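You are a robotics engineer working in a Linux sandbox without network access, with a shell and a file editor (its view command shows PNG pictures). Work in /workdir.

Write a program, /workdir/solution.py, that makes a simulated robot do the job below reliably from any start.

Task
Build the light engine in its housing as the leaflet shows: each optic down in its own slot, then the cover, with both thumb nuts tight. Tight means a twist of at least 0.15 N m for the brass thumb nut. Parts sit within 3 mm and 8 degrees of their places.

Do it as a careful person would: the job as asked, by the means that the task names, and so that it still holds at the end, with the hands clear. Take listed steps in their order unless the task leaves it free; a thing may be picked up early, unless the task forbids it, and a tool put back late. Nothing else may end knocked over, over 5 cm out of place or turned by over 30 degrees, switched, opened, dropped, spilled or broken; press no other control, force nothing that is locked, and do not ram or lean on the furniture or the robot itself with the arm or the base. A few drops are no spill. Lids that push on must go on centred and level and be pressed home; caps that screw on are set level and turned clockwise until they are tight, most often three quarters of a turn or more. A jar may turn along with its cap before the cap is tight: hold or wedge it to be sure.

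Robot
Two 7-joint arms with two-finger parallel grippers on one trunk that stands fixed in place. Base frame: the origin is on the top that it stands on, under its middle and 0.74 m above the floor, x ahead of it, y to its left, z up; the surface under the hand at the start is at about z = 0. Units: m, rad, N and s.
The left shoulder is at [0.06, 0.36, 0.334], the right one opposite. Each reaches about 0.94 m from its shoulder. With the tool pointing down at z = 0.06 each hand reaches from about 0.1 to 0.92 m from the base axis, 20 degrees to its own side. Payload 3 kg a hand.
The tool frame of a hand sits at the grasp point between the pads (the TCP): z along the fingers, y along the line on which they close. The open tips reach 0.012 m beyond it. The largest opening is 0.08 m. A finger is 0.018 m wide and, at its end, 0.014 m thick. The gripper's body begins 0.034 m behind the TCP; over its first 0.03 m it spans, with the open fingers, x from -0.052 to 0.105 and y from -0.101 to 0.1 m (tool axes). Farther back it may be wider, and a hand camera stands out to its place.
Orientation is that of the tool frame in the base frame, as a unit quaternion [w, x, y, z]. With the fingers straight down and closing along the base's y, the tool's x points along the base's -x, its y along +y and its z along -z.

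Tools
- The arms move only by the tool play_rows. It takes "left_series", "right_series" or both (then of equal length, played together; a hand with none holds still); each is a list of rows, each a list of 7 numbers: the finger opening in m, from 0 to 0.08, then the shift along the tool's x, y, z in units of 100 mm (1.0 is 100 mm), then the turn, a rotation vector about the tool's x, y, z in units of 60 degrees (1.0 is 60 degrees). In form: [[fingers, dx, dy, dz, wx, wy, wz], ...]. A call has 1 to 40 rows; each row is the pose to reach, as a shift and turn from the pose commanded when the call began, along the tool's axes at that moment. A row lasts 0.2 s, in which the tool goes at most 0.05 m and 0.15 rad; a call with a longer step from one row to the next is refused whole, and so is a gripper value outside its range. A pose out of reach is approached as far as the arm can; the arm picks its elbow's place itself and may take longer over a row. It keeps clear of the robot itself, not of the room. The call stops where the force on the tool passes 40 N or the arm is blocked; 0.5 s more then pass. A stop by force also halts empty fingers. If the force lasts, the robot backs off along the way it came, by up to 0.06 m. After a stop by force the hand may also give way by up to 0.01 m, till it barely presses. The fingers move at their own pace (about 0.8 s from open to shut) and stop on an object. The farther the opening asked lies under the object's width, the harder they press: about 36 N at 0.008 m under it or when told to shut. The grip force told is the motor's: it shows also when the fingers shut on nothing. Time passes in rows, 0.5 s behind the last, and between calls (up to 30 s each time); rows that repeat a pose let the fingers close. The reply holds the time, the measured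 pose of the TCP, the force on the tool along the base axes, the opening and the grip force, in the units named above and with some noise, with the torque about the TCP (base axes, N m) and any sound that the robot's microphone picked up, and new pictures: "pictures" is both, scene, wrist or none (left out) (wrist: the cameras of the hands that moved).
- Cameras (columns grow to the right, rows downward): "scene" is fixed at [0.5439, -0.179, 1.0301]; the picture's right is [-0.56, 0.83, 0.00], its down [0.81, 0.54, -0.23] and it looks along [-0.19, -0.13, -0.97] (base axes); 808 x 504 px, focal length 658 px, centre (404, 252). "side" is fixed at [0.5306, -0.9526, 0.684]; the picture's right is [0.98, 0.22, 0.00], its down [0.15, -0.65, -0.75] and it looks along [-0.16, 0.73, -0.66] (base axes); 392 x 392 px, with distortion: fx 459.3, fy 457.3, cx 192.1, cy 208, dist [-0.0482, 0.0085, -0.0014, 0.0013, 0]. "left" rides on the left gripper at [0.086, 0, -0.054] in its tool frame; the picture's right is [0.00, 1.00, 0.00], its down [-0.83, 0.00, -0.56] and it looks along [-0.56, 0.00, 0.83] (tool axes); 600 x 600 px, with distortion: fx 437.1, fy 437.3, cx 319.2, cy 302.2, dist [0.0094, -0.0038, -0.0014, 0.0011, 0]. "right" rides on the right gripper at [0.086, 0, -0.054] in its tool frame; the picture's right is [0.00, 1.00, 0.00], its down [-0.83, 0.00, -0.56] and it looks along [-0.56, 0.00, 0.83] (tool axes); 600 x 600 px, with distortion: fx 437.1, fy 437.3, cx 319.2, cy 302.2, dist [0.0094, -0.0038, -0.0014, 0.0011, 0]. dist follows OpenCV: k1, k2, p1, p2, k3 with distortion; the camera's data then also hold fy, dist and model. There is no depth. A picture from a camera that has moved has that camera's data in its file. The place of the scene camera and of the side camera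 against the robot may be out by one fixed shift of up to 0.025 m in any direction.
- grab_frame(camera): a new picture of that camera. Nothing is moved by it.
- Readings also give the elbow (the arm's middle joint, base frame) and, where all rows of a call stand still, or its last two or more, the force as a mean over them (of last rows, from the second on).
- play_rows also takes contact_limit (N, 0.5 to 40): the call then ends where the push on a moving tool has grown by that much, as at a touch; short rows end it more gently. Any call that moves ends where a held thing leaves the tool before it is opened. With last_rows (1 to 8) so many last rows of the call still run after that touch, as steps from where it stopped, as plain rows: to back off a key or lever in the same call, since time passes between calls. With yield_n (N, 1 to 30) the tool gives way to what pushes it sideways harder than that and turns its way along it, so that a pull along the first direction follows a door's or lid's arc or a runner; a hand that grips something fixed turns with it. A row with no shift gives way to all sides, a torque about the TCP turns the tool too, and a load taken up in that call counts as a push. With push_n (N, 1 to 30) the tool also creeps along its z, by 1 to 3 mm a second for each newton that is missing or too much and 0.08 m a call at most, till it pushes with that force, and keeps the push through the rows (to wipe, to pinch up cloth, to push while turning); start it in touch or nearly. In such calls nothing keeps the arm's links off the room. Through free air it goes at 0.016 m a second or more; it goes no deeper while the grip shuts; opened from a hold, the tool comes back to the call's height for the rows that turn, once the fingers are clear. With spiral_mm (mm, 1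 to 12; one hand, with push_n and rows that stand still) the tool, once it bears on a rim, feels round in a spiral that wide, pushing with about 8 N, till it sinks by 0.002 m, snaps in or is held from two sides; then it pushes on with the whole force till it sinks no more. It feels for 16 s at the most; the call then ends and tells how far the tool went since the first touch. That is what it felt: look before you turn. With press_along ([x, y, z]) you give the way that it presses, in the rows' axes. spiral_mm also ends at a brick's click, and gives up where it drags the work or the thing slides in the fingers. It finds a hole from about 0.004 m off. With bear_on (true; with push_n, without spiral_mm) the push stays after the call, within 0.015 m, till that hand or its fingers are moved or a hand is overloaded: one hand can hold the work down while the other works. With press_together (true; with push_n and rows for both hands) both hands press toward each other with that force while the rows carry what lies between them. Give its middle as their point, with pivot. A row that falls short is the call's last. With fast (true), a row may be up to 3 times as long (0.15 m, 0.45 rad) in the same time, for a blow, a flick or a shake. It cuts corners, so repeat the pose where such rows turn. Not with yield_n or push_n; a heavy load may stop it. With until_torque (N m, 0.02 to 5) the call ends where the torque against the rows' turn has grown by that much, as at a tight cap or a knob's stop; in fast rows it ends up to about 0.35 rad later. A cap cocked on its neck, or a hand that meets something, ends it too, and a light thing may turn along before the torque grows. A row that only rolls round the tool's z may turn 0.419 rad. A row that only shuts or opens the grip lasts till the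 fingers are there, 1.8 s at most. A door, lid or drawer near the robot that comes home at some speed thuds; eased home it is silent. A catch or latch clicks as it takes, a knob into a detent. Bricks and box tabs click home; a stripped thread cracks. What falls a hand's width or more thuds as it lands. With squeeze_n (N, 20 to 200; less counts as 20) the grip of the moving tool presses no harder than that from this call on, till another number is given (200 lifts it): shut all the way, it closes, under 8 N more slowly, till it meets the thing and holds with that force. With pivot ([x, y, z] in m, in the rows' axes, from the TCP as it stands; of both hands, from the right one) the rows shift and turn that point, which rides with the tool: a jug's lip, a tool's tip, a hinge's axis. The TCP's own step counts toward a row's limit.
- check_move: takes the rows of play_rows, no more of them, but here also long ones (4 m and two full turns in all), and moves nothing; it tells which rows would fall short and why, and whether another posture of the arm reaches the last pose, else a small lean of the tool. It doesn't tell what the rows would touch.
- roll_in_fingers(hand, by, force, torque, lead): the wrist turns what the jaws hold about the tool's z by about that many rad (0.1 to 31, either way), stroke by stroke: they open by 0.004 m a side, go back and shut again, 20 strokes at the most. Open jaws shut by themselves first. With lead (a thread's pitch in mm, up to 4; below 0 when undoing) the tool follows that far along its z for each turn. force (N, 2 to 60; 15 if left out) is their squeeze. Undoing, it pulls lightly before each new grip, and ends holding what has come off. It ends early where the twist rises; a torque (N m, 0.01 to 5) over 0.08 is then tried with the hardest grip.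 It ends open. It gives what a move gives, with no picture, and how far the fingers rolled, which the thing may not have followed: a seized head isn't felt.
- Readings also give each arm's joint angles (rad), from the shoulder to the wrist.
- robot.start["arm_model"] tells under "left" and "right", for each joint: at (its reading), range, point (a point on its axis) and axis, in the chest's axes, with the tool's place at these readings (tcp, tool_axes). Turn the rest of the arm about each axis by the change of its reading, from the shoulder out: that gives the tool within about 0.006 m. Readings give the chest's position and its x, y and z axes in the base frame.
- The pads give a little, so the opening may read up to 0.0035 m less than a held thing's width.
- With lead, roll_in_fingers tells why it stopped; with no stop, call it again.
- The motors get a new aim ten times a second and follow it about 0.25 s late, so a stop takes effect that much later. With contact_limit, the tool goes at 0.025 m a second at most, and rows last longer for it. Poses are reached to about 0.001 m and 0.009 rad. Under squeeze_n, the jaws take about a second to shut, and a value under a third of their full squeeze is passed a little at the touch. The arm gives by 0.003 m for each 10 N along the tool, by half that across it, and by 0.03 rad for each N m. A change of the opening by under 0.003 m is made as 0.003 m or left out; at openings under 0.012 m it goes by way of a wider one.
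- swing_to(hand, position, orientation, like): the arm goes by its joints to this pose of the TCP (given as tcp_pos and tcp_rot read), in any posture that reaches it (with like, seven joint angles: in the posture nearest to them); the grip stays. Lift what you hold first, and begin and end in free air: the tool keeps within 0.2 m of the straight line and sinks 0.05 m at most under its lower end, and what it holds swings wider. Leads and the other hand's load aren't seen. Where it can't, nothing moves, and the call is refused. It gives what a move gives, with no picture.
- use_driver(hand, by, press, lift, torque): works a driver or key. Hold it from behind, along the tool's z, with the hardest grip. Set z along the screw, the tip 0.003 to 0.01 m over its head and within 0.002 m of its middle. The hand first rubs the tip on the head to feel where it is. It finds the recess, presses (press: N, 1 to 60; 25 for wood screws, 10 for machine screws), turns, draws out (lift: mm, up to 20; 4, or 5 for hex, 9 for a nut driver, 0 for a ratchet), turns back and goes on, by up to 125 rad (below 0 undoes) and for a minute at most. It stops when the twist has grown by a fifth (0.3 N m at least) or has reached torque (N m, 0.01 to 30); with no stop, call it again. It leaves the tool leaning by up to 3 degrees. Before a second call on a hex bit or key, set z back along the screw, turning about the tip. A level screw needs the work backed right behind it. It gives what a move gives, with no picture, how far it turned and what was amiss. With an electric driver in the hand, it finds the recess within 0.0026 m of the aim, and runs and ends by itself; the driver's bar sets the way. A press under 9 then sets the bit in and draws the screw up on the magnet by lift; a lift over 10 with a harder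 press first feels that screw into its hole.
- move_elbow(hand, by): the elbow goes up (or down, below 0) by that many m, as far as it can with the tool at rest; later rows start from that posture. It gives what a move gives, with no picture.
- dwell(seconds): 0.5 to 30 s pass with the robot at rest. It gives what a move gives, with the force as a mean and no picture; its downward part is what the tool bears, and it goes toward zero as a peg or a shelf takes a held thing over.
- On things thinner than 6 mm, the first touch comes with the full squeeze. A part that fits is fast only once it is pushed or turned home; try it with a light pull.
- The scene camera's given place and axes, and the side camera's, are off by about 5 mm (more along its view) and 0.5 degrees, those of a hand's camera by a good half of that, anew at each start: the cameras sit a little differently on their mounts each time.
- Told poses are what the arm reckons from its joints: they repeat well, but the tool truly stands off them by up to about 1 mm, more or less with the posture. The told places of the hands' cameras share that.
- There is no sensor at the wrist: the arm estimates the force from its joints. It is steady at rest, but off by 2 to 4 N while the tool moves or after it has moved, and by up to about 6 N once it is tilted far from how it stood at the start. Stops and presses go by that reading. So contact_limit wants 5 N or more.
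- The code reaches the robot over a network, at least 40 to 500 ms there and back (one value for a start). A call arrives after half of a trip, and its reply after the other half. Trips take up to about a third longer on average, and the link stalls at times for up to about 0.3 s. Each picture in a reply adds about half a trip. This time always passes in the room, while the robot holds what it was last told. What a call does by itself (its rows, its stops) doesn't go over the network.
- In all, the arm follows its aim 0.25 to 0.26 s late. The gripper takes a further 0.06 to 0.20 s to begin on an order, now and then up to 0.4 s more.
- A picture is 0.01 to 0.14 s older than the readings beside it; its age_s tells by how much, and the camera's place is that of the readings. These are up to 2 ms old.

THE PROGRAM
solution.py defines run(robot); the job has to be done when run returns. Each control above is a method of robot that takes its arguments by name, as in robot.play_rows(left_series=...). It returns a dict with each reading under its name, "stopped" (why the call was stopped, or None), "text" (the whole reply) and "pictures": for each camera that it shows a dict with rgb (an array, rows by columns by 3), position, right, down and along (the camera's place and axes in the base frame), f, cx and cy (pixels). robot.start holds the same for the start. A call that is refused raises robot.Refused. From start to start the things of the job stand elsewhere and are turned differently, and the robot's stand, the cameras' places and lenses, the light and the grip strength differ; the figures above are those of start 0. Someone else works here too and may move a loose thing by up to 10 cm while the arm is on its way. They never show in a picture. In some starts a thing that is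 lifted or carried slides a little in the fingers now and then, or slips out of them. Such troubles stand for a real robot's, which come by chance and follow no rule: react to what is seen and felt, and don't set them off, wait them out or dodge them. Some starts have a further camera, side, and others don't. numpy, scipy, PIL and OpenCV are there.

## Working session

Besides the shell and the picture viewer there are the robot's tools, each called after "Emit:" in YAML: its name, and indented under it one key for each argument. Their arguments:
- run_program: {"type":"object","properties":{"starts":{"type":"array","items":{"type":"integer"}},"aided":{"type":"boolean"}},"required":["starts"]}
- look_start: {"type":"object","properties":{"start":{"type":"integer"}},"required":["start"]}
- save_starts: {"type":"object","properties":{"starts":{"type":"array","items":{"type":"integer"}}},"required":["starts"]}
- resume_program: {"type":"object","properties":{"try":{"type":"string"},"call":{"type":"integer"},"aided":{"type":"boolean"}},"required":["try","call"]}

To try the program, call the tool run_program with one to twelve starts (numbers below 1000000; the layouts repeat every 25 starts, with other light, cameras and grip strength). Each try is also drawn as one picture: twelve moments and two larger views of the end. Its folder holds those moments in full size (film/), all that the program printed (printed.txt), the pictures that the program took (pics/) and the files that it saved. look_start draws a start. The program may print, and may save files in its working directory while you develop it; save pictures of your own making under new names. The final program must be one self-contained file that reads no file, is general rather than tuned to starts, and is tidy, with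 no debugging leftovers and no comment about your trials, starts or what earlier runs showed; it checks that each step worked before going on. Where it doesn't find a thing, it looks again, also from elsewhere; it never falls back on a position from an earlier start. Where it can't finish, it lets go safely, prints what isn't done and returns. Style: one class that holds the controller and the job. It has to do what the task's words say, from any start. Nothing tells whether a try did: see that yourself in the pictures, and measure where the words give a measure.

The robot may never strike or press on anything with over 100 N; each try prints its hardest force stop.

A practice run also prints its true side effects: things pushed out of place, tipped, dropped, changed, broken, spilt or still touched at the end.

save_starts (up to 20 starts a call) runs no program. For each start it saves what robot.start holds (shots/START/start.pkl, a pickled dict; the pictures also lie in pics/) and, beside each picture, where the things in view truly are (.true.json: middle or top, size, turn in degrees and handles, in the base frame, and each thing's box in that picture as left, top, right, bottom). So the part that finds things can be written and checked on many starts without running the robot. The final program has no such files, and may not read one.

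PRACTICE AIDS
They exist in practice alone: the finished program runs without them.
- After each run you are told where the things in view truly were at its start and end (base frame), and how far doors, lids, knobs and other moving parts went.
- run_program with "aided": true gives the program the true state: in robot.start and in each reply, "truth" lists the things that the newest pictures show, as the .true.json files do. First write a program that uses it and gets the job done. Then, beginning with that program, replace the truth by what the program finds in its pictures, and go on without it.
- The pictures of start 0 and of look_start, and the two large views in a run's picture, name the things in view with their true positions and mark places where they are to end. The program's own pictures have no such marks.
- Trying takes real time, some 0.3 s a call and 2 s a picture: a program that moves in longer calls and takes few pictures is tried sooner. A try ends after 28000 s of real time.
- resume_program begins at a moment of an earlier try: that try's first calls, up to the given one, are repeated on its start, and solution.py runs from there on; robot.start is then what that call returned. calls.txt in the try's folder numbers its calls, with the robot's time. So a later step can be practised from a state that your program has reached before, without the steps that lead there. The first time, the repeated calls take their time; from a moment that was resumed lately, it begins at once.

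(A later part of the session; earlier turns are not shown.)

```bash
cd /workdir && sed -n 160,230p src/b_shapes.py; sed -n 1,140p src/c_vision.py
```

```text
def hand_shape(gap):
    """The gripper in the tool frame: the fingers first, then its body and camera."""
    fingers = [block(span(width), (side * (gap / 2 + inner), side * (gap / 2 + outer)), zs)
               for side in (-1, 1)
               for width, inner, outer, zs in ((18, 0, 14.5, (-7, 12)), (19, 8, 20, (-15, -7)),
                                               (21, 10, 25, (-24, -15)), (21, 10, 27, (-36, -24)))]
    body = [block(span(42), span(202), (-50, -34)), block(span(50), span(206), (-125, -50)),
            block((-52, 0), span(38), (-88, -42)),
            block((-16, 16), span(34), (-24, 3), at=HAND_CAMERA),
            block((20, 92), span(14), (-100, -68))]
    return Record(frames=np.array([s.frame for s in fingers + body]),
                  halves=np.array([s.half for s in fingers + body]))


FINGER_BOXES = 8
CAMERA_TILT = 34.0
HAND_CAMERA = shift(86, 0, -54) @ turn("y", -CAMERA_TILT)
HOUSING, RACK = housing_shape(), rack_shape()
EASEL = shift(z=6) @ turn("x", 57)
LEAFLET = shape([block(span(420), (0, 297), (-2, 0), outline="plain", at=EASEL)])
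MAST = shape(column(50, (0, 50)) + column(46, (50, 88))
             + [block((-112, 76), span(58), (88, 110)),
                block(span(36), span(36), (0, 900), at=shift(z=105) @ turn("y", -13))])
OUT_OF_BOUNDS = shape([block(span(4000), (460, 900), (0, 1500))])
ARM_BASE = shape(column(76, (0, 60)) + column(68, (60, 240)) + column(120, (240, 400))
                 + [block((-155, 0), span(190), (0, 80)), block((0, 35), span(196), (0, 18))])


def pinch(point, axis, width, cost=0.0):
    """A firm hold on an upright part: the pads meet at the point, closing along the axis."""
    return Record(point=np.array(point, float), axis=np.array(axis, float), width=width, cost=cost)


def part_kinds():
    """For each kind of part its shape, its pinches and how deep it sinks into its place."""
    across, through = (1, 0, 0), (0, 1, 0)
    kinds = {}
    for name, (width, thickness, _) in PLATES.items():
        height, thickness = (50, 4.4) if "panel" in name else (30, thickness)
        pinches = [pinch((0, y, 29), across, width, abs(y)) for y in (0, -3, 3)]
        pinches += [pinch((x, 0, height), through, thickness, 12 + abs(x)) for x in (0, -3, 3)]
        kinds[name] = Record(shape=shape(plate_solids(name), 180), pinches=pinches, depth=15)
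    cross = [block(span(33), span(1), (34.1, 34.1), PINK, "sides", at=turn("z", yaw)) for yaw in (45, 135)]
    kinds["prism"] = Record(
        shape=shape([block(span(26), span(26), (0, 34), CYAN, "plain", .8), *cross], 90),
        pinches=[pinch((0, 0, 26), axis, 26) for axis in (across, through)], depth=7)
    barrel = shift(z=20) @ turn("x", -90)
    kinds["objective"] = Record(
        shape=shape([block(span(44), (25.5, 30.5), (0, 40), GREY, "plain", .8),
                     drum(13.25, (8.7, 25.5), BLACK, "sides", barrel),
                     drum(15, (-9, 8.7), BLACK, "sides", barrel),
                     drum(16, (-5.8, -4.2), SILVER, "plain", barrel),
                     drum(16.75, (-30, -9), DARK, "plain", barrel),
                     block(span(20), (-18, -10), (0, 7), BLACK, "plain", .8)]),
        pinches=[pinch((0, -15, 22), across, 33.5), pinch((0, 28, 32), across, 44, 10)], depth=12)
    ribs = [block(span(260), (side * 17, side * 19), (COVER_THICKNESS, 6.5), DARK) for side in (-1, 1)]
    kinds["cover"] = Record(
        shape=shape([block(span(316), span(46), (0, COVER_THICKNESS), DARK, "plain"),
                     block(span(70), span(10), (COVER_THICKNESS, 18), DARK, "plain", 1.5), *ribs], 180),
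        pinches=[pinch((x, 0, 19.5), through, 10, abs(x) / 2) for x in (0, -13, 13, -26, 26)], depth=12.5)
    kinds["nut"] = Record(
        shape=shape([drum(7, (0, 5), BRASS, "plain"), drum(11, (5, 16), BRASS, "plain"),
                     drum(11, (16, 16.1), BRASS, "plain"), drum(2.3, (16.1, 16.2), BLACK, "plain")], 0),
        pinches=[pinch((0, 0, NUT_PINCH), turn("z", yaw)[:3, 0], 22) for yaw in range(0, 180, 30)], depth=3.7)
    return kinds


KINDS = part_kinds()
# Two lines across the top of the objective's ribbed ring: opposite its foot, and beside that.
RIB_LINES = [[(x, y, 20 + np.sqrt(16.75 ** 2 - x ** 2)) for x in np.arange(-6, 6.1, .5)] for y in (-14.5, -22)]

# ---------------------------------------------------------------- vision


def project(view, points, frame=None):
    """Pixels of points in the base frame."""
    frame = view.frame if frame is None else frame
    local = (points - frame[:3, 3]) @ frame[:3, :3]
    depth = np.maximum(local[..., 2], 1.0)
    x, y = local[..., 0] / depth, local[..., 1] / depth
    k1, k2, p1, p2, k3 = view.dist
    u, v = np.clip(x, -1, 1), np.clip(y, -1, 1)
    r = u * u + v * v
    gain = 1 + r * (k1 + r * (k2 + r * k3))
    return np.stack([view.fx * (x * gain + 2 * p1 * u * v + p2 * (r + 2 * u * u)) + view.cx,
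                     view.fy * (y * gain + p1 * (r + 2 * v * v) + 2 * p2 * u * v) + view.cy], axis=-1)


def inside(view, pixels, border=3):
    size = np.array(view.image.shape[1::-1])
    return ((pixels > border) & (pixels < size - 1 - border)).all(axis=-1)


def colours_at(image, pixels):
    return cv2.remap(image, pixels.astype(np.float32), None, cv2.INTER_LINEAR,
                     borderMode=cv2.BORDER_REPLICATE)


def tones(ratios):
    """Lightness and two hues, all of them zero for the bare table."""
    red, green, blue = np.moveaxis(np.log((np.asarray(ratios, np.float32) + .25) / 1.25), -1, 0)
    return np.stack([(red + green + blue) / 3, 2 * (red - green), red + green - 2 * blue], axis=-1)


def table_colour(view, covered):
    """The commonest colour of the bench in front of the robot."""
    points = np.array(list(product(range(100, 600, 10), range(-450, 450, 10), [0.0])))
    points = points[inside(view, project(view, points))]
    points = points[~blocked(view.frame[:3, 3], points, covered).any(axis=0)]
    colours = colours_at(view.image, project(view, points)[None]) if len(points) > 50 else view.image
    return np.median(colours, axis=(0, 1)) + .1


def plan_view(view, centre, radius, cell, covered):
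    """The picture laid onto the table, as tones; what the covered boxes hide is blanked."""
    steps = np.arange(-int(radius / cell), int(radius / cell) + 1) * cell
    grid = np.stack(np.broadcast_arrays(centre[0] + steps, centre[1] + steps[:, None], 0.0), axis=-1)
    eye = view.frame[:3, 3]
    pixels = project(view, grid)
    seen = inside(view, pixels) & (norm(grid[..., :2] - eye[:2], axis=-1) < 1.7 * eye[2])
    thin = max(1, round(4 / cell))
    clear = seen[::thin, ::thin].copy()
    clear[clear] = ~blocked(eye, grid[::thin, ::thin][clear], covered, 3.0).any(axis=0)
    seen &= np.kron(clear, np.ones((thin, thin), bool))[:len(steps), :len(steps)]
    if seen.sum() < 100:
        return None
    blur = max(.4, .4 * cell * view.fx / eye[2])
    flat = colours_at(cv2.GaussianBlur(view.image, (0, 0), blur), pixels)
    values = tones(flat / view.table)
    bare = seen & (np.abs(values[..., 0]) < .4) & (norm(values[..., 1:], axis=-1) < .12)
    window = (int(120 / cell),) * 2
    share = cv2.blur(bare.astype(np.float32), window)[..., None]
    values -= cv2.blur(values * bare[..., None], window) / (share + .02)
    return Record(values=values * seen[..., None], grid=grid, cell=cell, eye=eye, seen=seen)


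def sketch(form, pose, plan, anchor, half):
    """Draws a shape as the plan view would show it; gives its tones and the area around it."""
    image = np.zeros((2 * half + 1, 2 * half + 1, 4), np.float32)
    eye = plan.eye
    points = carry(pose, form.points)
    cast = eye[:2] + (points[:, :2] - eye[:2]) * eye[2] / np.maximum(eye[2] - points[:, 2:], 20)
    pixels = np.round(((cast - anchor) / plan.cell + half) * 16).astype(np.int32)
    cuts = np.cumsum([len(s.points) for s in form.solids])[:-1]
    groups, heights = np.split(pixels, cuts), np.split(points[:, 2], cuts)
    lit, shaded = tones(np.multiply.outer([1, .55], [s.colour for s in form.solids])).tolist()
    centres = carry(pose, form.frames[:, :3, 3])
    for index in np.argsort(centres[:, 2] - .001 * norm(centres - eye, axis=1)):
        corners = groups[index]
        if form.solids[index].outline == "plain":
            cv2.fillConvexPoly(image, cv2.convexHull(corners), (*shaded[index], 1), cv2.LINE_8, 4)
            corners = corners[heights[index] > heights[index].max() - 2]
        cv2.fillConvexPoly(image, cv2.convexHull(corners), (*lit[index], 1), cv2.LINE_8, 4)
    area = cv2.dilate(image[..., 3], cv2.getStructuringElement(cv2.MORPH_ELLIPSE, (9, 9)))
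    return cv2.GaussianBlur(image[..., :3], (0, 0), .6), area


def detect(view, form, centre, radius, covered, rest=np.eye(4), sweep=360):
    """Seeks a shape that lies on the table as in rest, turned by up to sweep degrees.

    Gives (likeness, pose) pairs, the best first.
    """
    points = carry(rest, form.points)
    size, height = norm(points[:, :2], axis=1).max(), min(points[:, 2].max(), 50)
    cell = float(np.clip(size / 20, 1.5, 5))
    half = int((size + 1.2 * points[:, 2].max()) / cell) + 6
    tile = int(np.clip(3 * cell * view.frame[2, 3] / height, 20, 250) / cell)
    plan = plan_view(view, centre, radius + (half + 2) * cell, cell, covered)
    if plan is None:
        return []
    energy = np.sum(plan.values ** 2, axis=-1)
    weight = np.where(plan.seen, 1, min(1, 30 / size)).astype(np.float32)
    stir = cv2.blur(energy, (int(size / cell) + 1,) * 2)
    last = len(energy) - half - 1

    def match(row, col, reach, yaws):
        top, left = max(row - reach, half), max(col - reach, half)
        window = np.s_[top - half:min(row + reach, last) + half + 1,
                       left - half:min(col + reach, last) + half + 1]
        anchor, found = plan.grid[row, col, :2], []
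        for yaw in yaws:
            image, area = sketch(form, level(*anchor, 0, yaw) @ rest, plan, anchor, half)
            shared = cv2.matchTemplate(plan.values[window], image, cv2.TM_CCORR)
            total = (cv2.matchTemplate(energy[window], area, cv2.TM_CCORR)
                     + cv2.matchTemplate(weight[window], np.sum(image ** 2, axis=-1), cv2.TM_CCORR))
            _, best, _, (x, y) = cv2.minMaxLoc(2 * shared / total)
            found.append((best, top + y, left + x, yaw))
        return max(found)

    pace = float(np.clip(1200 / size, 7.5, 22.5))
    starts = range(min(half + tile, len(energy) // 2), last + tile, 2 * tile)
    turns = np.arange(0, np.clip(form.period, 1, sweep), pace)
    rough = [match(min(row, last), min(col, last), tile, turns)
             for row, col in product(starts, repeat=2)
             if stir[max(row - tile, 0):row + tile, max(col - tile, 0):col + tile].max() > .012]
    results = []
    for _, row, col, yaw in sorted(rough, reverse=True)[:4]:
        likeness, row, col, yaw = match(row, col, 6, yaw + pace * np.linspace(-.75, .75, 7))
        results.append((likeness, level(*plan.grid[row, col], yaw) @ rest))
    return sorted(results, key=lambda result: -result[0])


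def detect_leaflet(views, housing):
    """The pose behind the housing with paper on the sheet's lower half and none around it."""
    dice = np.random.default_rng(0)
    spots = dice.uniform((-260, -50, 0), (260, 150, 0), (500, 3))
    on_sheet, spots = (np.abs(spots[:, 0]) < 210) & (spots[:, 1] > 0), carry(EASEL, spots)
    maps = []
    for view in views:
        light, red, yellow = np.moveaxis(tones(cv2.blur(view.image, (3, 3)) / view.table), -1, 0)
        paper, table = (yellow > .15) & (np.abs(red) < .3), (yellow < .08) & (np.abs(light) < .25)
```

```bash
cd /workdir && cat src/d_arm.py
```

```text
# ---------------------------------------------------------------- arms

STAND_OFF, LIFT, SLIDE, PAD = 45.0, 34.0, 14.0, 9.0


def polar(arm, pose):
    """A tool pose as bearing and radius from the shoulder, height, wrist twist and lean."""
    x, y = pose[:2, 3] - arm.shoulder[:2]
    bearing = np.degrees(np.arctan2(y, x))
    local = turn("z", -bearing) @ pose @ DOWN
    lean = unit(np.array([-local[1, 2], local[0, 2], 0])) * slant(local)
    twist = (yaw_of(nudge([0, 0, 0, *-lean]) @ local) - arm.twist + 180) % 360 - 180
    return np.array([bearing, np.hypot(x, y), pose[2, 3], twist, *lean[:2]])


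def from_polar(arm, place):
    bearing, radius, height, twist, *lean = place
    return (level(*arm.shoulder[:2], 0, bearing) @ nudge([radius, 0, height, *lean, 0])
            @ turn("z", twist + arm.twist) @ DOWN)


def arc(arm, start, goal):
    """Poses between two polar places, two for each row of a move."""
    change = goal - start
    length = norm([np.radians(change[0]) * max(start[1], goal[1]), *change[1:3]])
    leaning = np.radians(norm(start[4:]) + norm(goal[4:]))
    spin = abs(change[0] + change[3]) + norm(change[4:]) + abs(change[0]) * leaning
    count = 2 * int(np.ceil(max(length / 44, spin / 8)))
    return [from_polar(arm, start + change * (index + 1) / count) for index in range(count)]


def posture(arm, pose):
    """Where wrist and elbow are for a tool pose, with the elbow up.

    The strain is 0 for a pose in easy reach and rises to 1 where a joint is at its end. For an
    arm by the wall it also rises where the elbow would swing out: folded up, or with the wrist
    about to flip.
    """
    axis = pose[:3, 2]
    top = pose[:3, 3] - 207 * axis
    ahead = forearm = unit((top - arm.shoulder) * (1, 1, 0))
    for _ in range(3):
        heading = forearm + .7 * ahead
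        offset = unit(heading - (heading @ axis) * axis)
        wrist = top - 88 * offset
        stretch, along = norm(wrist - arm.shoulder), unit(wrist - arm.shoulder)
        up = unit((0, 0, 1) - along[2] * along)
        run = min((327 ** 2 - 393 ** 2 + stretch ** 2) / (2 * stretch), 327)
        rise = np.sqrt(max(327 ** 2 - run ** 2, 0))
        dip = np.arctan2(rise, stretch - run) + np.radians(12)
        forearm = np.cos(dip) * along - np.sin(dip) * up
    bend = np.degrees(np.arctan2(forearm @ offset, forearm @ axis))
    across = unit(forearm - (forearm @ axis) * axis) if arm.by_wall else offset
    twist = np.degrees(np.arctan2(-across @ pose[:3, 1], -across @ pose[:3, 0]))
    strain = max(0, (236 - stretch) / 18, (stretch - 660) / 45, (-15 - bend) / 15,
                 (abs((twist - arm.twist + 180) % 360 - 180) - 125) / 30, 3 * (.8 - across @ offset),
                 arm.by_wall * (290 - min(stretch, norm(pose[:2, 3] - arm.shoulder[:2]))) / 18)
    return Record(wrist=wrist, elbow=arm.shoulder + run * along + rise * up, strain=strain)


def unrolled(joints):
    """Joint angles for much the same posture without a roll of the upper arm."""
    first, second, roll, *others = joints
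    return [first + roll, float(second * np.cos(roll)), 0.0, *others]


def wrist_turn(arm, joint):
    """The turn about the tool's z that brings an arm's last joint to an angle."""
    return np.degrees(arm.joints[6] - joint) * arm.wrist_sense


def strain(arm, *poses):
    return max(posture(arm, pose).strain for pose in poses)


def limb(start, end, radius):
    along = unit(end - start)
    across = unit(np.cross(along, (.01, .02, 1)))
    frame = shift(*(start + end) / 2)
    frame[:3, :3] = np.transpose([along, across, np.cross(along, across)])
    return frame[None], np.array([[norm(end - start) / 2 + .7 * radius, radius, radius]])


def link_boxes(arm, pose, elbow=None):
    """The links of an arm; unless it is given, the elbow is taken to be up."""
    joints = posture(arm, pose)
    elbow = joints.elbow if elbow is None else elbow
    return joined([limb(*carry(pose, [(0, 0, -165), (0, 0, -250)]), 65),
                   limb(joints.wrist, elbow, 75), limb(elbow, arm.shoulder, 75)])


def arm_boxes(arm, pose, gap, elbow):
    return joined([boxes_of(hand_shape(gap), pose), link_boxes(arm, pose, elbow)])


def effort(arm, tool, width, gap_at, leeway=0.0):
    """How awkward it is for an arm to take or leave something of a width at a pose."""
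    worst = strain(arm, tool, tool @ shift(z=-STAND_OFF), shift(z=LIFT) @ tool)
    if worst >= 1:
        return np.inf
    free = leeway + min(gap_at(tool @ shift(z=-back), width + 6) for back in (0, 20))
    return 20 * worst + 25 / free if free > .9 and leeway + gap_at(tool, width) > .4 else np.inf


def route(arm, start, goal, gap_at):
    """A free way that rises, swings round the shoulder and sinks to the goal.

    Low ways that rise and sink straight are tried first, then ever wider detours.
    """
    limits = [(end, gap_at(end) - 1) for end in (start, goal)]
    strained = max(1, strain(arm, start) + .2)

    def free(pose, margin):
        needed = min(gap + .2 * norm((pose - end)[:2, 3]) + .1 * angle(pose, end) for end, gap in limits)
        return strain(arm, pose) < strained and gap_at(pose) >= min(needed, margin)

    def passable(here, there, margin):
        poses = arc(arm, here, there)[::-1]
        return all(free(pose, margin) for first in (0, 2, 1, 3) for pose in poses[first::4])

    ends = np.array([polar(arm, start), polar(arm, goal)])
    dice, reached = np.random.default_rng(0), ([], [])
    for scatter, height in product(np.arange(0, 1.2, .1) ** .5, (0, 100, 125, 160, 220, 320, 440)):
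        margin = 10 - 5 * scatter
        tops = ends + scatter * (dice.standard_normal((2, 6)) * (9, 70, 0, 0, 0, 0)
                                 + dice.uniform(0, .5, (2, 6)) * (ends[::-1] - ends))
        tops[:, 2] = np.maximum(ends[:, 2], height)
        for side, top in enumerate(tops):
            if not passable(ends[side], top, margin):
                continue
            reached[side].append(top)
            for other in sorted(reached[1 - side][::-1], key=lambda place: abs(place[2] - top[2]))[:3]:
                if passable(top, other, margin):
                    stops = [ends[0], *((other, top) if side else (top, other)), ends[1]]
                    legs = [arc(arm, *pair) for pair in zip(stops, stops[1:])]
                    return [pose for leg in legs for pose in leg[1::2] + leg[-1:]] or [goal]
    return None


def around(pose, margin):
    """One-pose legs a little to each side of a pose."""
    return [[shift(*margin * np.array([x, y, -.5])) @ pose] for x, y in ((1, 0), (0, 1), (-1, 0), (0, -1))]


def camera_pose(target, heading, tilt, range_):
    """The tool pose that puts the target in the middle of the hand's picture."""
    return level(*target, heading) @ DOWN @ turn("y", tilt) @ inv(
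        shift(*carry(HAND_CAMERA, (0, 0, range_))))


def above_table(tool, gap):
    return slant(tool @ DOWN) < 66 and lowest(*boxes_of(hand_shape(gap), tool)) > .9


def clear_of(form, pose, tool, gap):
    return clearance(boxes_of(hand_shape(gap + 2), tool), boxes_of(form, pose)) > .9


@lru_cache(maxsize=None)
def firm_grips(name):
    """The tool poses, in an upright part's frame, that hold it well enough to build it in."""
    kind, grips = KINDS[name], []
    for hold, sign, tilt in product(kind.pinches, (1, -1), (0,) if name == "nut" else range(-30, 31, 15)):
        yaw = np.degrees(np.arctan2(-sign * hold.axis[0], sign * hold.axis[1]))
        for rise in range(5):
            tool = level(*hold.point, yaw) @ shift(z=rise) @ DOWN @ turn("y", tilt)
            if name == "nut" or clear_of(kind.shape, np.eye(4), tool, hold.width):
                cost = hold.cost + abs(tilt) / 2
                grips.append(Record(pose=tool, width=hold.width, least=hold.width, cost=cost))
                break
    return grips


def face_pairs(form, pose):
    """Opposite faces of a shape's solids that the pads can meet, squarely or held level."""
    yaws = range(0, 1 if form.period else 90, 15)
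    for yaw, (piece, core), axis in product(yaws, zip(form.solids, form.cores), range(3)):
        like = pose @ turn("z", yaw)
        frame, half = like @ piece.frame, core.copy()
        if axis < 2 and core[0] < piece.half[0]:
            half[axis], half[1 - axis] = piece.half[axis], .01
        normal = frame[:3, axis]
        if piece.half.min() > 1.5 and half[axis] < 36 and abs(normal[2]) < .7:
            aslant = half[axis] > 8 and .06 < abs(normal[2]) < .42
            for closing in (normal, unit(normal * (1, 1, 0))) if aslant else (normal,):
                yield Record(pose=like, middle=frame[:3, 3], spans=(frame[:3, :3] * half).T,
                             axis=axis, closing=closing)


def bites(faces, tool, shifts):
    """For each shift of a tool pose, how far the lesser of the pads reaches onto its face."""
    pad, edges = tool[:3, [0, 2]].T * PAD, np.delete(faces.spans, faces.axis, axis=0)
    sides = np.vstack([pad, edges])
    ways = unit(np.cross(sides, faces.closing)).T
    reach = np.abs(sides @ ways).sum(axis=0) - np.abs(faces.spans[faces.axis] @ ways)
    return np.min(reach - np.abs((carry(tool, (0, 0, 12 - PAD)) + shifts - faces.middle) @ ways), axis=-1)


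def loose_grips(form, pose):
    """The tool poses, in a shape's frame, that catch enough of it as it lies to shift it."""
    grips, heights = [], np.arange(45, -10, -.25)
    for faces, tilt in product(face_pairs(form, pose), (0, 15, -15, 28, -28, 43, -43, 50, -50, 60, -60)):
        up = unit((0, 0, 1) - faces.closing * faces.closing[2])
        side, tool = np.cross(up, faces.closing), shift(*faces.middle)
        tool[:3, :3] = np.transpose([side, faces.closing, -up])
        tool = tool @ turn("y", tilt)
        least = 2 * norm(faces.spans[faces.axis])
        width = np.ceil(2 * np.abs(faces.spans @ faces.closing).sum() - .1)
        unease = slant(tool @ DOWN) / 2 + abs(width - least) + 5 * (least < 9)
        for offset in np.arange(-7, 8) * (5 if form.period else 2.5):
            shifts = offset * side + heights[:, None] * up
            reached = bites(faces, tool, shifts)
            for bite in (3.7, 6, 11):
                moved = shift(*shifts[np.argmax(reached >= bite)]) @ tool
                if reached.max() >= bite and clear_of(form, faces.pose, moved, width):
                    lever = norm((carry(moved, (0, 0, PAD)) - carry(pose, form.middle))[:2])
                    cost = (60 + 2 * lever) / bite + unease
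                    grips += [Record(pose=inv(pose) @ way, width=width, least=least, cost=cost)
                              for way in (moved, moved @ turn("z", 180)) if above_table(way, width + 6)]
    return sorted(grips, key=lambda grip: grip.cost)


def rough_grips(form, pose):
    """The tool poses, in a shape's frame, that close round whatever sticks up; it may turn in them."""
    grid = np.array(list(product(np.linspace(-1, 1, 13), repeat=3)))
    points = np.concatenate([carry(frame, grid * half) for frame, half in zip(*boxes_of(form, pose))])
    for yaw, tilt, offset in product(range(0, 360, 15), (0, 25, -25), range(-16, 17, 8)):
        tool = level(*carry(pose, form.middle), yaw) @ DOWN @ turn("y", tilt) @ shift(x=offset)
        slab = carry(inv(tool), points)
        slab = slab[np.abs(slab[:, 0]) < PAD + 1]
        for bite in (6, 10, 15) if len(slab) and np.ptp(slab[:, 0]) > PAD else ():
            caught = slab[slab[:, 2] < slab[:, 2].min() + bite + 1]
            low, high = caught[:, 1].min(), caught[:, 1].max()
            skew = caught[caught[:, 1] < low + 1].mean(axis=0) - caught[caught[:, 1] > high - 1].mean(axis=0)
            moved = tool @ shift(0, (low + high) / 2, slab[:, 2].min() + bite - 12)
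            width = np.ceil(high - low + 2)
            if width < 72 and above_table(moved, width + 6) and clear_of(form, pose, moved, width):
                yield Record(pose=inv(pose) @ moved, width=width, least=4,
                             cost=30 + 120 / bite + 2 * norm(skew[::2]) + abs(offset) + abs(tilt) / 2)


def likes_of(part, pose):
    """The poses in which a part looks the same as in the given one."""
    return [pose @ turn("z", yaw) for yaw in range(0, 360, part.form.period or 30)]


def sits_at(part, pose, place):
    """Tells whether a part in a pose is as good as at a place."""
    off = norm(carry(pose, part.form.middle) - carry(place, part.form.middle))
    if not part.form.period:
        return off < 2.5 and slant(inv(place) @ pose) < 6
    return off < 2.5 and min(angle(pose, like) for like in likes_of(part, place)) < 6
```

```bash
cd /workdir && cat src/e_ctrl.py
```

```text
# ---------------------------------------------------------------- controller and job

TOUCH, SQUEEZE, TORQUE = 9.0, 40.0, .27
ATTEMPTS = 16


def without(items, ignored):
    return [item for item in items if all(item is not other for other in ignored)]


class LightEngineBuilder:
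    """Keeps a map of the bench, drives the arms through it and does the leaflet's steps."""

    def __init__(self, robot):
        self.robot = robot
        self.arms = [self.new_arm(side) for side in ("left", "right")]
        self.main = self.active = None
        self.failures, self.beyond = [], []
        self.housing = self.new_thing("housing", HOUSING)
        self.rack = self.new_thing("rack", RACK)
        self.leaflet = self.new_thing("leaflet", LEAFLET)
        self.parts = [self.new_thing(name, KINDS[name].shape, holder) for name, holder in HOLDERS]
        self.parts += [self.new_thing(name, KINDS[name].shape)
                       for name in ("cover", "objective", "prism", "nut", "nut")]
        self.things = [self.housing, self.leaflet, self.rack, *self.parts]
        self.note(robot.start)

    def new_arm(self, side):
        model = self.robot.start["arm_model"][side]
        x, y, _ = np.subtract(model["tcp"], model["point"][0])
        middle, sense = np.mean(model["range"][6]), np.sign(model["axis"][6][2])
        return Record(side=side, plain=unrolled(model["at"]), bearing=np.degrees(np.arctan2(y, x)),
                      gap=80.0, touched=False, load=None, held=None, width=0.0, by_wall=False,
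                      error=np.eye(4), table=None, calibrated=False, housing=None,
                      shoulder=1000 * np.add(self.robot.start["chest position"], model["point"][0]),
                      wrist_middle=middle, wrist_sense=sense, twist=np.degrees(middle) * sense)

    @staticmethod
    def new_thing(name, form, holder=None):
        """pose is None while the thing is not found; place is set once it is built in."""
        return Record(name=name, form=form, home=holder, holder=holder, pose=None, place=None,
                      exact=holder is not None, guesses=[])

    # -------- the map

    def clutter(self, *ignored):
        things = without(self.things, [*ignored, *(arm.load for arm in self.arms)])
        return joined(boxes_of(thing.form, thing.pose) for thing in things if thing.pose is not None)

    def body(self, *ignored):
        return joined([boxes_of(MAST, np.eye(4)),
                       *(boxes_of(ARM_BASE, shift(*arm.shoulder[:2])) for arm in self.arms),
                       *(arm_boxes(arm, arm.pose, 80, arm.elbow) for arm in without(self.arms, ignored))])

    def bounds(self):
        return joined([] if self.housing.pose is None else [boxes_of(OUT_OF_BOUNDS, self.housing.pose)])

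    def room(self, arm, *ignored):
        """Gives a function that tells the least gap around the arm and its load at a pose."""
        lost = [boxes_of(thing.form, thing.guesses[0]) for thing in self.missing() if thing.guesses]
        things, body = joined([self.clutter(*ignored), self.bounds(), *lost]), self.body(arm, *ignored)

        def gap_at(pose, gap, load=None, held=None):
            frames, halves = boxes_of(hand_shape(gap), pose)
            loads = [boxes_of(load.form, shift(z=-sag) @ pose @ held) for sag in (0, SLIDE) if load]
            hand = joined([(frames, halves), *loads])
            return min(clearance(joined([hand, link_boxes(arm, pose)]), things, 15),
                       clearance(hand, body, 18) - 3, lowest(hand[0][FINGER_BOXES:], hand[1][FINGER_BOXES:]))

        return gap_at

    # -------- moving

    def note(self, reply):
        for arm in self.arms:
            w, *xyz = reply[f"{arm.side}_tcp_rot"]
            arm.pose = shift(*1000 * np.array(reply[f"{arm.side}_tcp_pos"]))
            arm.pose[:3, :3] = Rotation.from_quat([*xyz, w]).as_matrix()
            arm.opening = 1000 * reply[f"{arm.side}_finger_gap"]
            arm.elbow = 1000 * np.array(reply[f"{arm.side}_elbow"])
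            arm.joints = reply[f"{arm.side}_joint angles"]
            arm.force = np.array(reply[f"{arm.side}_wrist_force"])  #DEV
        return reply

    @staticmethod
    def series(arm, poses):
        rows, spin = [], np.zeros(3)
        for pose in poses:
            step = step_of(inv(arm.pose) @ pose)
            spin = min(step[3:], step[3:] - 360 * unit(step[3:]), key=lambda same: norm(same - spin))
            rows.append(np.r_[arm.gap / 1000, step[:3] / 100, spin / 60].tolist())
        return {f"{arm.side}_series": rows}

    def play(self, arm, poses, **options):
        """Runs through the poses and comes to rest; tells whether nothing stopped the arm."""
        for first in range(0, len(poses), 30):
            some = poses[first:first + 30]
            rows = between(arm.pose, some[0]) + some[1:] + some[-1:]
            stopped = self.note(self.robot.play_rows(**self.series(arm, rows), **options))["stopped"] or ""
            arm.touched = "as much as was asked" in stopped or "passed its limit" in stopped
            if arm.load and (arm.opening < max(arm.width - 3.5, 1) or "left the tool" in stopped):
                lost, arm.load = arm.load, None
                raise RuntimeError(f"the {lost.name} slipped out of the fingers")
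            if "on something outside" in stopped:
                self.raise_elbow(arm)
            if stopped:
                return False
        return True

    def raise_elbow(self, arm):
        if norm(arm.elbow - posture(arm, arm.pose).elbow) > 60:
            log("elbow", arm.side, arm.joints, norm(arm.elbow - posture(arm, arm.pose).elbow), carry(inv(self.housing.pose), arm.elbow) if self.main else 0)  #DEV
            with suppress(self.robot.Refused):
                self.note(self.robot.move_elbow(hand=arm.side, by=.2))
            log("raised", arm.joints, norm(arm.elbow - posture(arm, arm.pose).elbow), arm.opening)  #DEV

    def swing(self, arm, joints):
        """Changes an arm's posture to the one nearest to the joint angles; the tool ends where it is."""
        with suppress(self.robot.Refused):
            self.note(self.robot.swing_to(
                hand=arm.side, position=(arm.pose[:3, 3] / 1000).tolist(), like=joints,
                orientation=np.roll(Rotation.from_matrix(arm.pose[:3, :3]).as_quat(), 1).tolist()))

    def unroll(self, arm):
        """In free air, hands the roll of an upright upper arm over to the shoulder's first joint."""
        if abs(arm.joints[2]) > .5 and norm(arm.elbow - posture(arm, arm.pose).elbow) < 70:
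            gap_at = self.room(arm)
            if all(gap_at(shift(z=-sag) @ arm.pose, 80, arm.load, arm.held) >= 15 for sag in (0, 30, 60)):
                log("unroll", arm.joints, polar(arm, arm.pose), _N.t); before = arm.pose  #DEV
                self.swing(arm, unrolled(arm.joints))
                log("unrolled", arm.joints, inv(before) @ arm.pose, _N.t, arm.opening)  #DEV

    def follow(self, arm, way):
        """Runs along a way; an arm that may be by the wall goes in short stretches and keeps its elbow up."""
        if arm is self.main:
            return self.play(arm, way)
        while way:
            room = clearance((shift(*arm.elbow)[None], np.ones((1, 3))), self.bounds(), 200)
            rows = int(np.clip((room - 50) / 30, 1, 5))
            if not self.play(arm, way[:rows]):
                return False
            if self.main: _N.wall = max(getattr(_N, "wall", 0), carry(inv(self.housing.pose), arm.elbow)[1])  #DEV
            way = way[rows:]
            self.raise_elbow(arm)
            self.unroll(arm)
        return True

    def glide(self, arm, goal, pace=20.0, **options):
        return self.play(arm, between(arm.pose, goal, pace), **options)

    def set_gap(self, arm, gap, **options):
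        arm.gap = float(np.clip(gap, 0, 80))
        self.play(arm, [arm.pose] * 2, **options)

    def in_reach(self, arm, *legs):
        """Asks the robot whether it can follow these lists of poses."""
        if not all(legs):
            return False
        every = sum(map(len, legs)) // (38 - len(legs)) + 1
        poses = [pose for leg in legs for pose in leg[::-every][::-1]]
        try:
            return "fall short" not in self.robot.check_move(**self.series(arm, poses))["text"]
        except self.robot.Refused:
            return False

    def way_to(self, arm, goal):
        gap_at = self.room(arm)
        return route(arm, arm.pose, goal, lambda pose: gap_at(pose, round(arm.opening), arm.load, arm.held))

    def travel(self, arm, goal):
        way = self.way_to(arm, goal)
        return self.in_reach(arm, way) and self.follow(arm, way) and distance(arm.pose, goal) < 8

    def unwind(self, arm):
        """Brings an arm whose elbow has wandered round back to its plain posture."""
        if abs(arm.joints[2]) < 1 and norm(arm.elbow - posture(arm, arm.pose).elbow) < 130:
            return
        log("unwind", arm.joints, arm.elbow - posture(arm, arm.pose).elbow)  #DEV
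        self.raise_elbow(arm)
        for _ in range(4):
            if self.travel(arm, from_polar(arm, (arm.bearing, 420, 380, -arm.twist, 0, 0))):
                break
            eased = shift(z=60) @ arm.pose @ turn("z", .4 * wrist_turn(arm, arm.wrist_middle))
            if self.room(arm)(eased, 80) >= 10:
                self.glide(arm, eased, 5, contact_limit=2 * TOUCH)
            log("eased", arm.joints, arm.pose)  #DEV
        if arm.pose[2, 3] > 250:
            self.swing(arm, arm.plain)
        log("unwound", arm.joints)  #DEV

    def park(self, arm):
        """Takes an arm up and as far to its own side as the bounds allow."""
        gap_at = self.room(arm)
        for bearing, radius in product(np.sign(arm.shoulder[1]) * np.arange(60, -90, -10), (460, 330)):
            goal = from_polar(arm, (bearing, radius, 560, -arm.twist, 0, 0))
            if gap_at(goal, 80) >= 15 and (distance(arm.pose, goal) < 8 or self.travel(arm, goal)):
                return

    def take_over(self, arm):
        if self.active is not arm:
            self.active = arm
            self.park(self.other(arm))

    def other(self, arm):
        return self.arms[arm is self.arms[0]]

    # -------- seeing

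    def view_of(self, picture, arm=None):
        told = shift(*1000 * np.array(picture["position"]))
        axes = np.transpose([picture["right"], picture["down"], picture["along"]])
        told[:3, :3] = Rotation.from_matrix(axes).as_matrix()
        view = Record(image=np.asarray(picture["rgb"], np.float32), told=told, frame=told,
                      fx=picture["f"], fy=picture.get("fy", picture["f"]), cx=picture["cx"], cy=picture["cy"],
                      dist=picture.get("dist", [0] * 5), robot=self.body(arm))
        view.mask = np.zeros(view.image.shape[:2], np.float32)
        if arm:
            frames, halves = boxes_of(hand_shape(round(arm.opening)), arm.pose)
            view.robot = joined([view.robot, (frames[:FINGER_BOXES], halves[:FINGER_BOXES])])
            view.frame = told @ arm.error
        view.table = table_colour(view, joined([view.robot, self.clutter(), self.bounds()]))
        if arm:
            arm.table = view.table = view.table if arm.table is None else arm.table
        return view

    def look(self, arm):
        return self.view_of(self.robot.grab_frame(camera=arm.side)["pictures"][arm.side], arm)

    def view_poses(self, arm, target, range_, tilt=CAMERA_TILT, twist=None):
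        """Free poses that look at a point, those nearest to the wished tilt and twist first."""
        twist = polar(arm, arm.pose)[3] if twist is None else twist
        gap_at, choices = self.room(arm), []
        for heading, lean in product(range(0, 360, 30), (0, -17, 17, -34)):
            pose = camera_pose(target, heading, tilt + lean, range_)
            safe = self.leaflet.pose is not None or pose[2, 3] > 290
            if safe and strain(arm, pose) < .5 and gap_at(pose, 80) >= 15:
                cost = abs(polar(arm, pose)[3] - twist) + 4 * abs(lean) + 100 * strain(arm, pose)
                choices.append((cost, pose))
        return [pose for _, pose in sorted(choices, key=lambda choice: choice[0])]

    def look_from(self, arm, poses):
        for pose in poses[:5]:
            self.take_over(arm)
            if self.travel(arm, pose):
                return self.look(arm)
        return None

    def look_at(self, arm, *wish):
        return self.look_from(arm, self.view_poses(arm, *wish))

    def seek(self, view, thing, centre, radius):
        """Seeks a thing that stands on the bench; if the picture shows it, the map is updated."""
        form, covered, best = self.form_of(thing), self.clutter(thing, *self.riders(thing)), 0
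        slack = (4, 4, 0, 0, 0, 3 if form.period else 0)
        guesses = detect(view, form, centre, radius, joined([covered, view.robot, self.bounds()]))
        for (likeness, pose), flip in product(guesses, (0, 180) if thing.name == "objective" else (0,)):
            if likeness > .4:
                found = fit([view], form, pose @ turn("z", flip), slack, covered)
                log("seek", thing.name, likeness, found.support, found.count, ps(found.pose))  #DEV
                if found.support > .55 and found.support + likeness > max(best, 1.3):
                    best = found.support + likeness
                    self.put(thing, found.pose)
        return best > 0

    def riders(self, thing):
        return [part for part in self.parts if thing is self.rack and part.holder is not None]

    def form_of(self, thing):
        loads = [piece for part in self.riders(thing) for piece in plate_solids(part.name, part.holder)]
        return shape(thing.form.solids + loads) if loads else thing.form

    def put(self, thing, pose):
        thing.pose, thing.exact = pose, False
        for part in self.riders(thing):
            part.pose = None if pose is None else pose @ part.holder

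    def missing(self):
        return [thing for thing in self.things if thing.pose is None and thing.holder is None]

    def search(self, near):
        """Looks over the bench, beginning near a point, until nothing is missing."""
        spots = carry(self.housing.pose, [(x, y, 0) for x in (-600, -340, -80, 180) for y in (-110, 190)])
        for spot in sorted(spots, key=lambda spot: norm(spot - near)):
            if not self.missing():
                return
            view = self.look_at(self.main, spot, 470) or self.look_at(self.other(self.main), spot, 470)
            for thing in self.missing() if view else ():
                self.seek(view, thing, spot, 300)

    def find_housing(self):
        for arm in self.arms:
            self.travel(arm, from_polar(arm, (polar(arm, arm.pose)[0], 330, 560, -arm.twist, 0, 0)))
        middle = np.array([350.0, 0, 0])
        for camera in ("scene", "side"):
            if camera in self.robot.start["pictures"]:
                view = self.view_of(self.robot.grab_frame(camera=camera)["pictures"][camera])
                if self.seek(view, self.housing, middle, 600):
                    break
        else:
            if not any(self.seek(self.look(arm), self.housing, middle, 600) for arm in self.arms):
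                raise RuntimeError("the housing is not to be seen")
        self.main = min(self.arms, key=lambda arm: norm(arm.shoulder - self.housing.pose[:3, 3]))
        self.other(self.main).by_wall = True
        middle = carry(self.housing.pose, HOUSING.middle)
        for twist in (None, -60, 60):
            view = self.look_at(self.main, middle, 470, CAMERA_TILT, twist)
            if view and self.seek(view, self.housing, middle, 120):
                return
        raise RuntimeError("the housing does not show from nearby")

    def find_leaflet(self):
        views = []
        for twist in (0, -60, 60):
            for spot in carry(self.housing.pose, [(-170, 170, 0), (130, 170, 0)]):
                views += filter(None, [self.look_at(self.main, spot, 470, 17, twist)])
            if views:
                guess = detect_leaflet(views, self.housing.pose)
                found = fit(views, LEAFLET, guess, (5, 5, 3, 0, 0, 1.5), self.clutter())
                log("leaflet", len(views), found.support, found.count, inv(self.housing.pose) @ found.pose)  #DEV
                if found.support > .4:
                    self.leaflet.pose = found.pose
                    return
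        raise RuntimeError("the leaflet is not to be seen")

    def calibrate(self, arm):
        """Finds how a hand's camera sits on its mount and where, by that arm's reckoning, the housing is."""
        if arm.calibrated:
            return
        doubt = np.array([3, 3, 4, .3, .3, .3, 30, 30, 1, .1, .1, 3])
        start, errors, matches = self.housing.pose, np.zeros(12), []

        def misses(guess):
            mount, pose = nudge(guess[:6]), start @ nudge(guess[6:])
            offsets = [(project(m.view, carry(pose, m.points), m.view.told @ mount) - m.pixels) * m.normals
                       for m in matches]
            return np.concatenate([guess / doubt, .5 * np.concatenate(offsets).sum(axis=1)])

        for twist, tilt, range_ in ((-110, 10, 300), (-110, 0, 180), (-45, 34, 200), (0, 0, 180),
                                    (45, 34, 280), (110, 0, 180), (110, 30, 220)):
            view = self.look_at(arm, carry(start, (-20, 40, FLOOR)), range_, tilt, twist)
            if not view:
                continue
            slack = (1, 1, 1, .3, .3, .3) if len(matches) > 3 else (3, 3, 3, .3, .3, .7)
            found = fit([view], HOUSING, start @ nudge(errors[6:]), slack, self.clutter(self.housing))
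            if found.support > .6:
                matches += found.matches
                errors = least_squares(misses, errors).x
                arm.error = nudge(errors[:6])
            log("cal", found.support, found.count, errors, 2 * np.std(misses(errors)))  #DEV
        if len(matches) < 3:
            raise RuntimeError("the housing does not show clearly from close by")
        arm.housing, arm.calibrated = start @ nudge(errors[6:]), True
```

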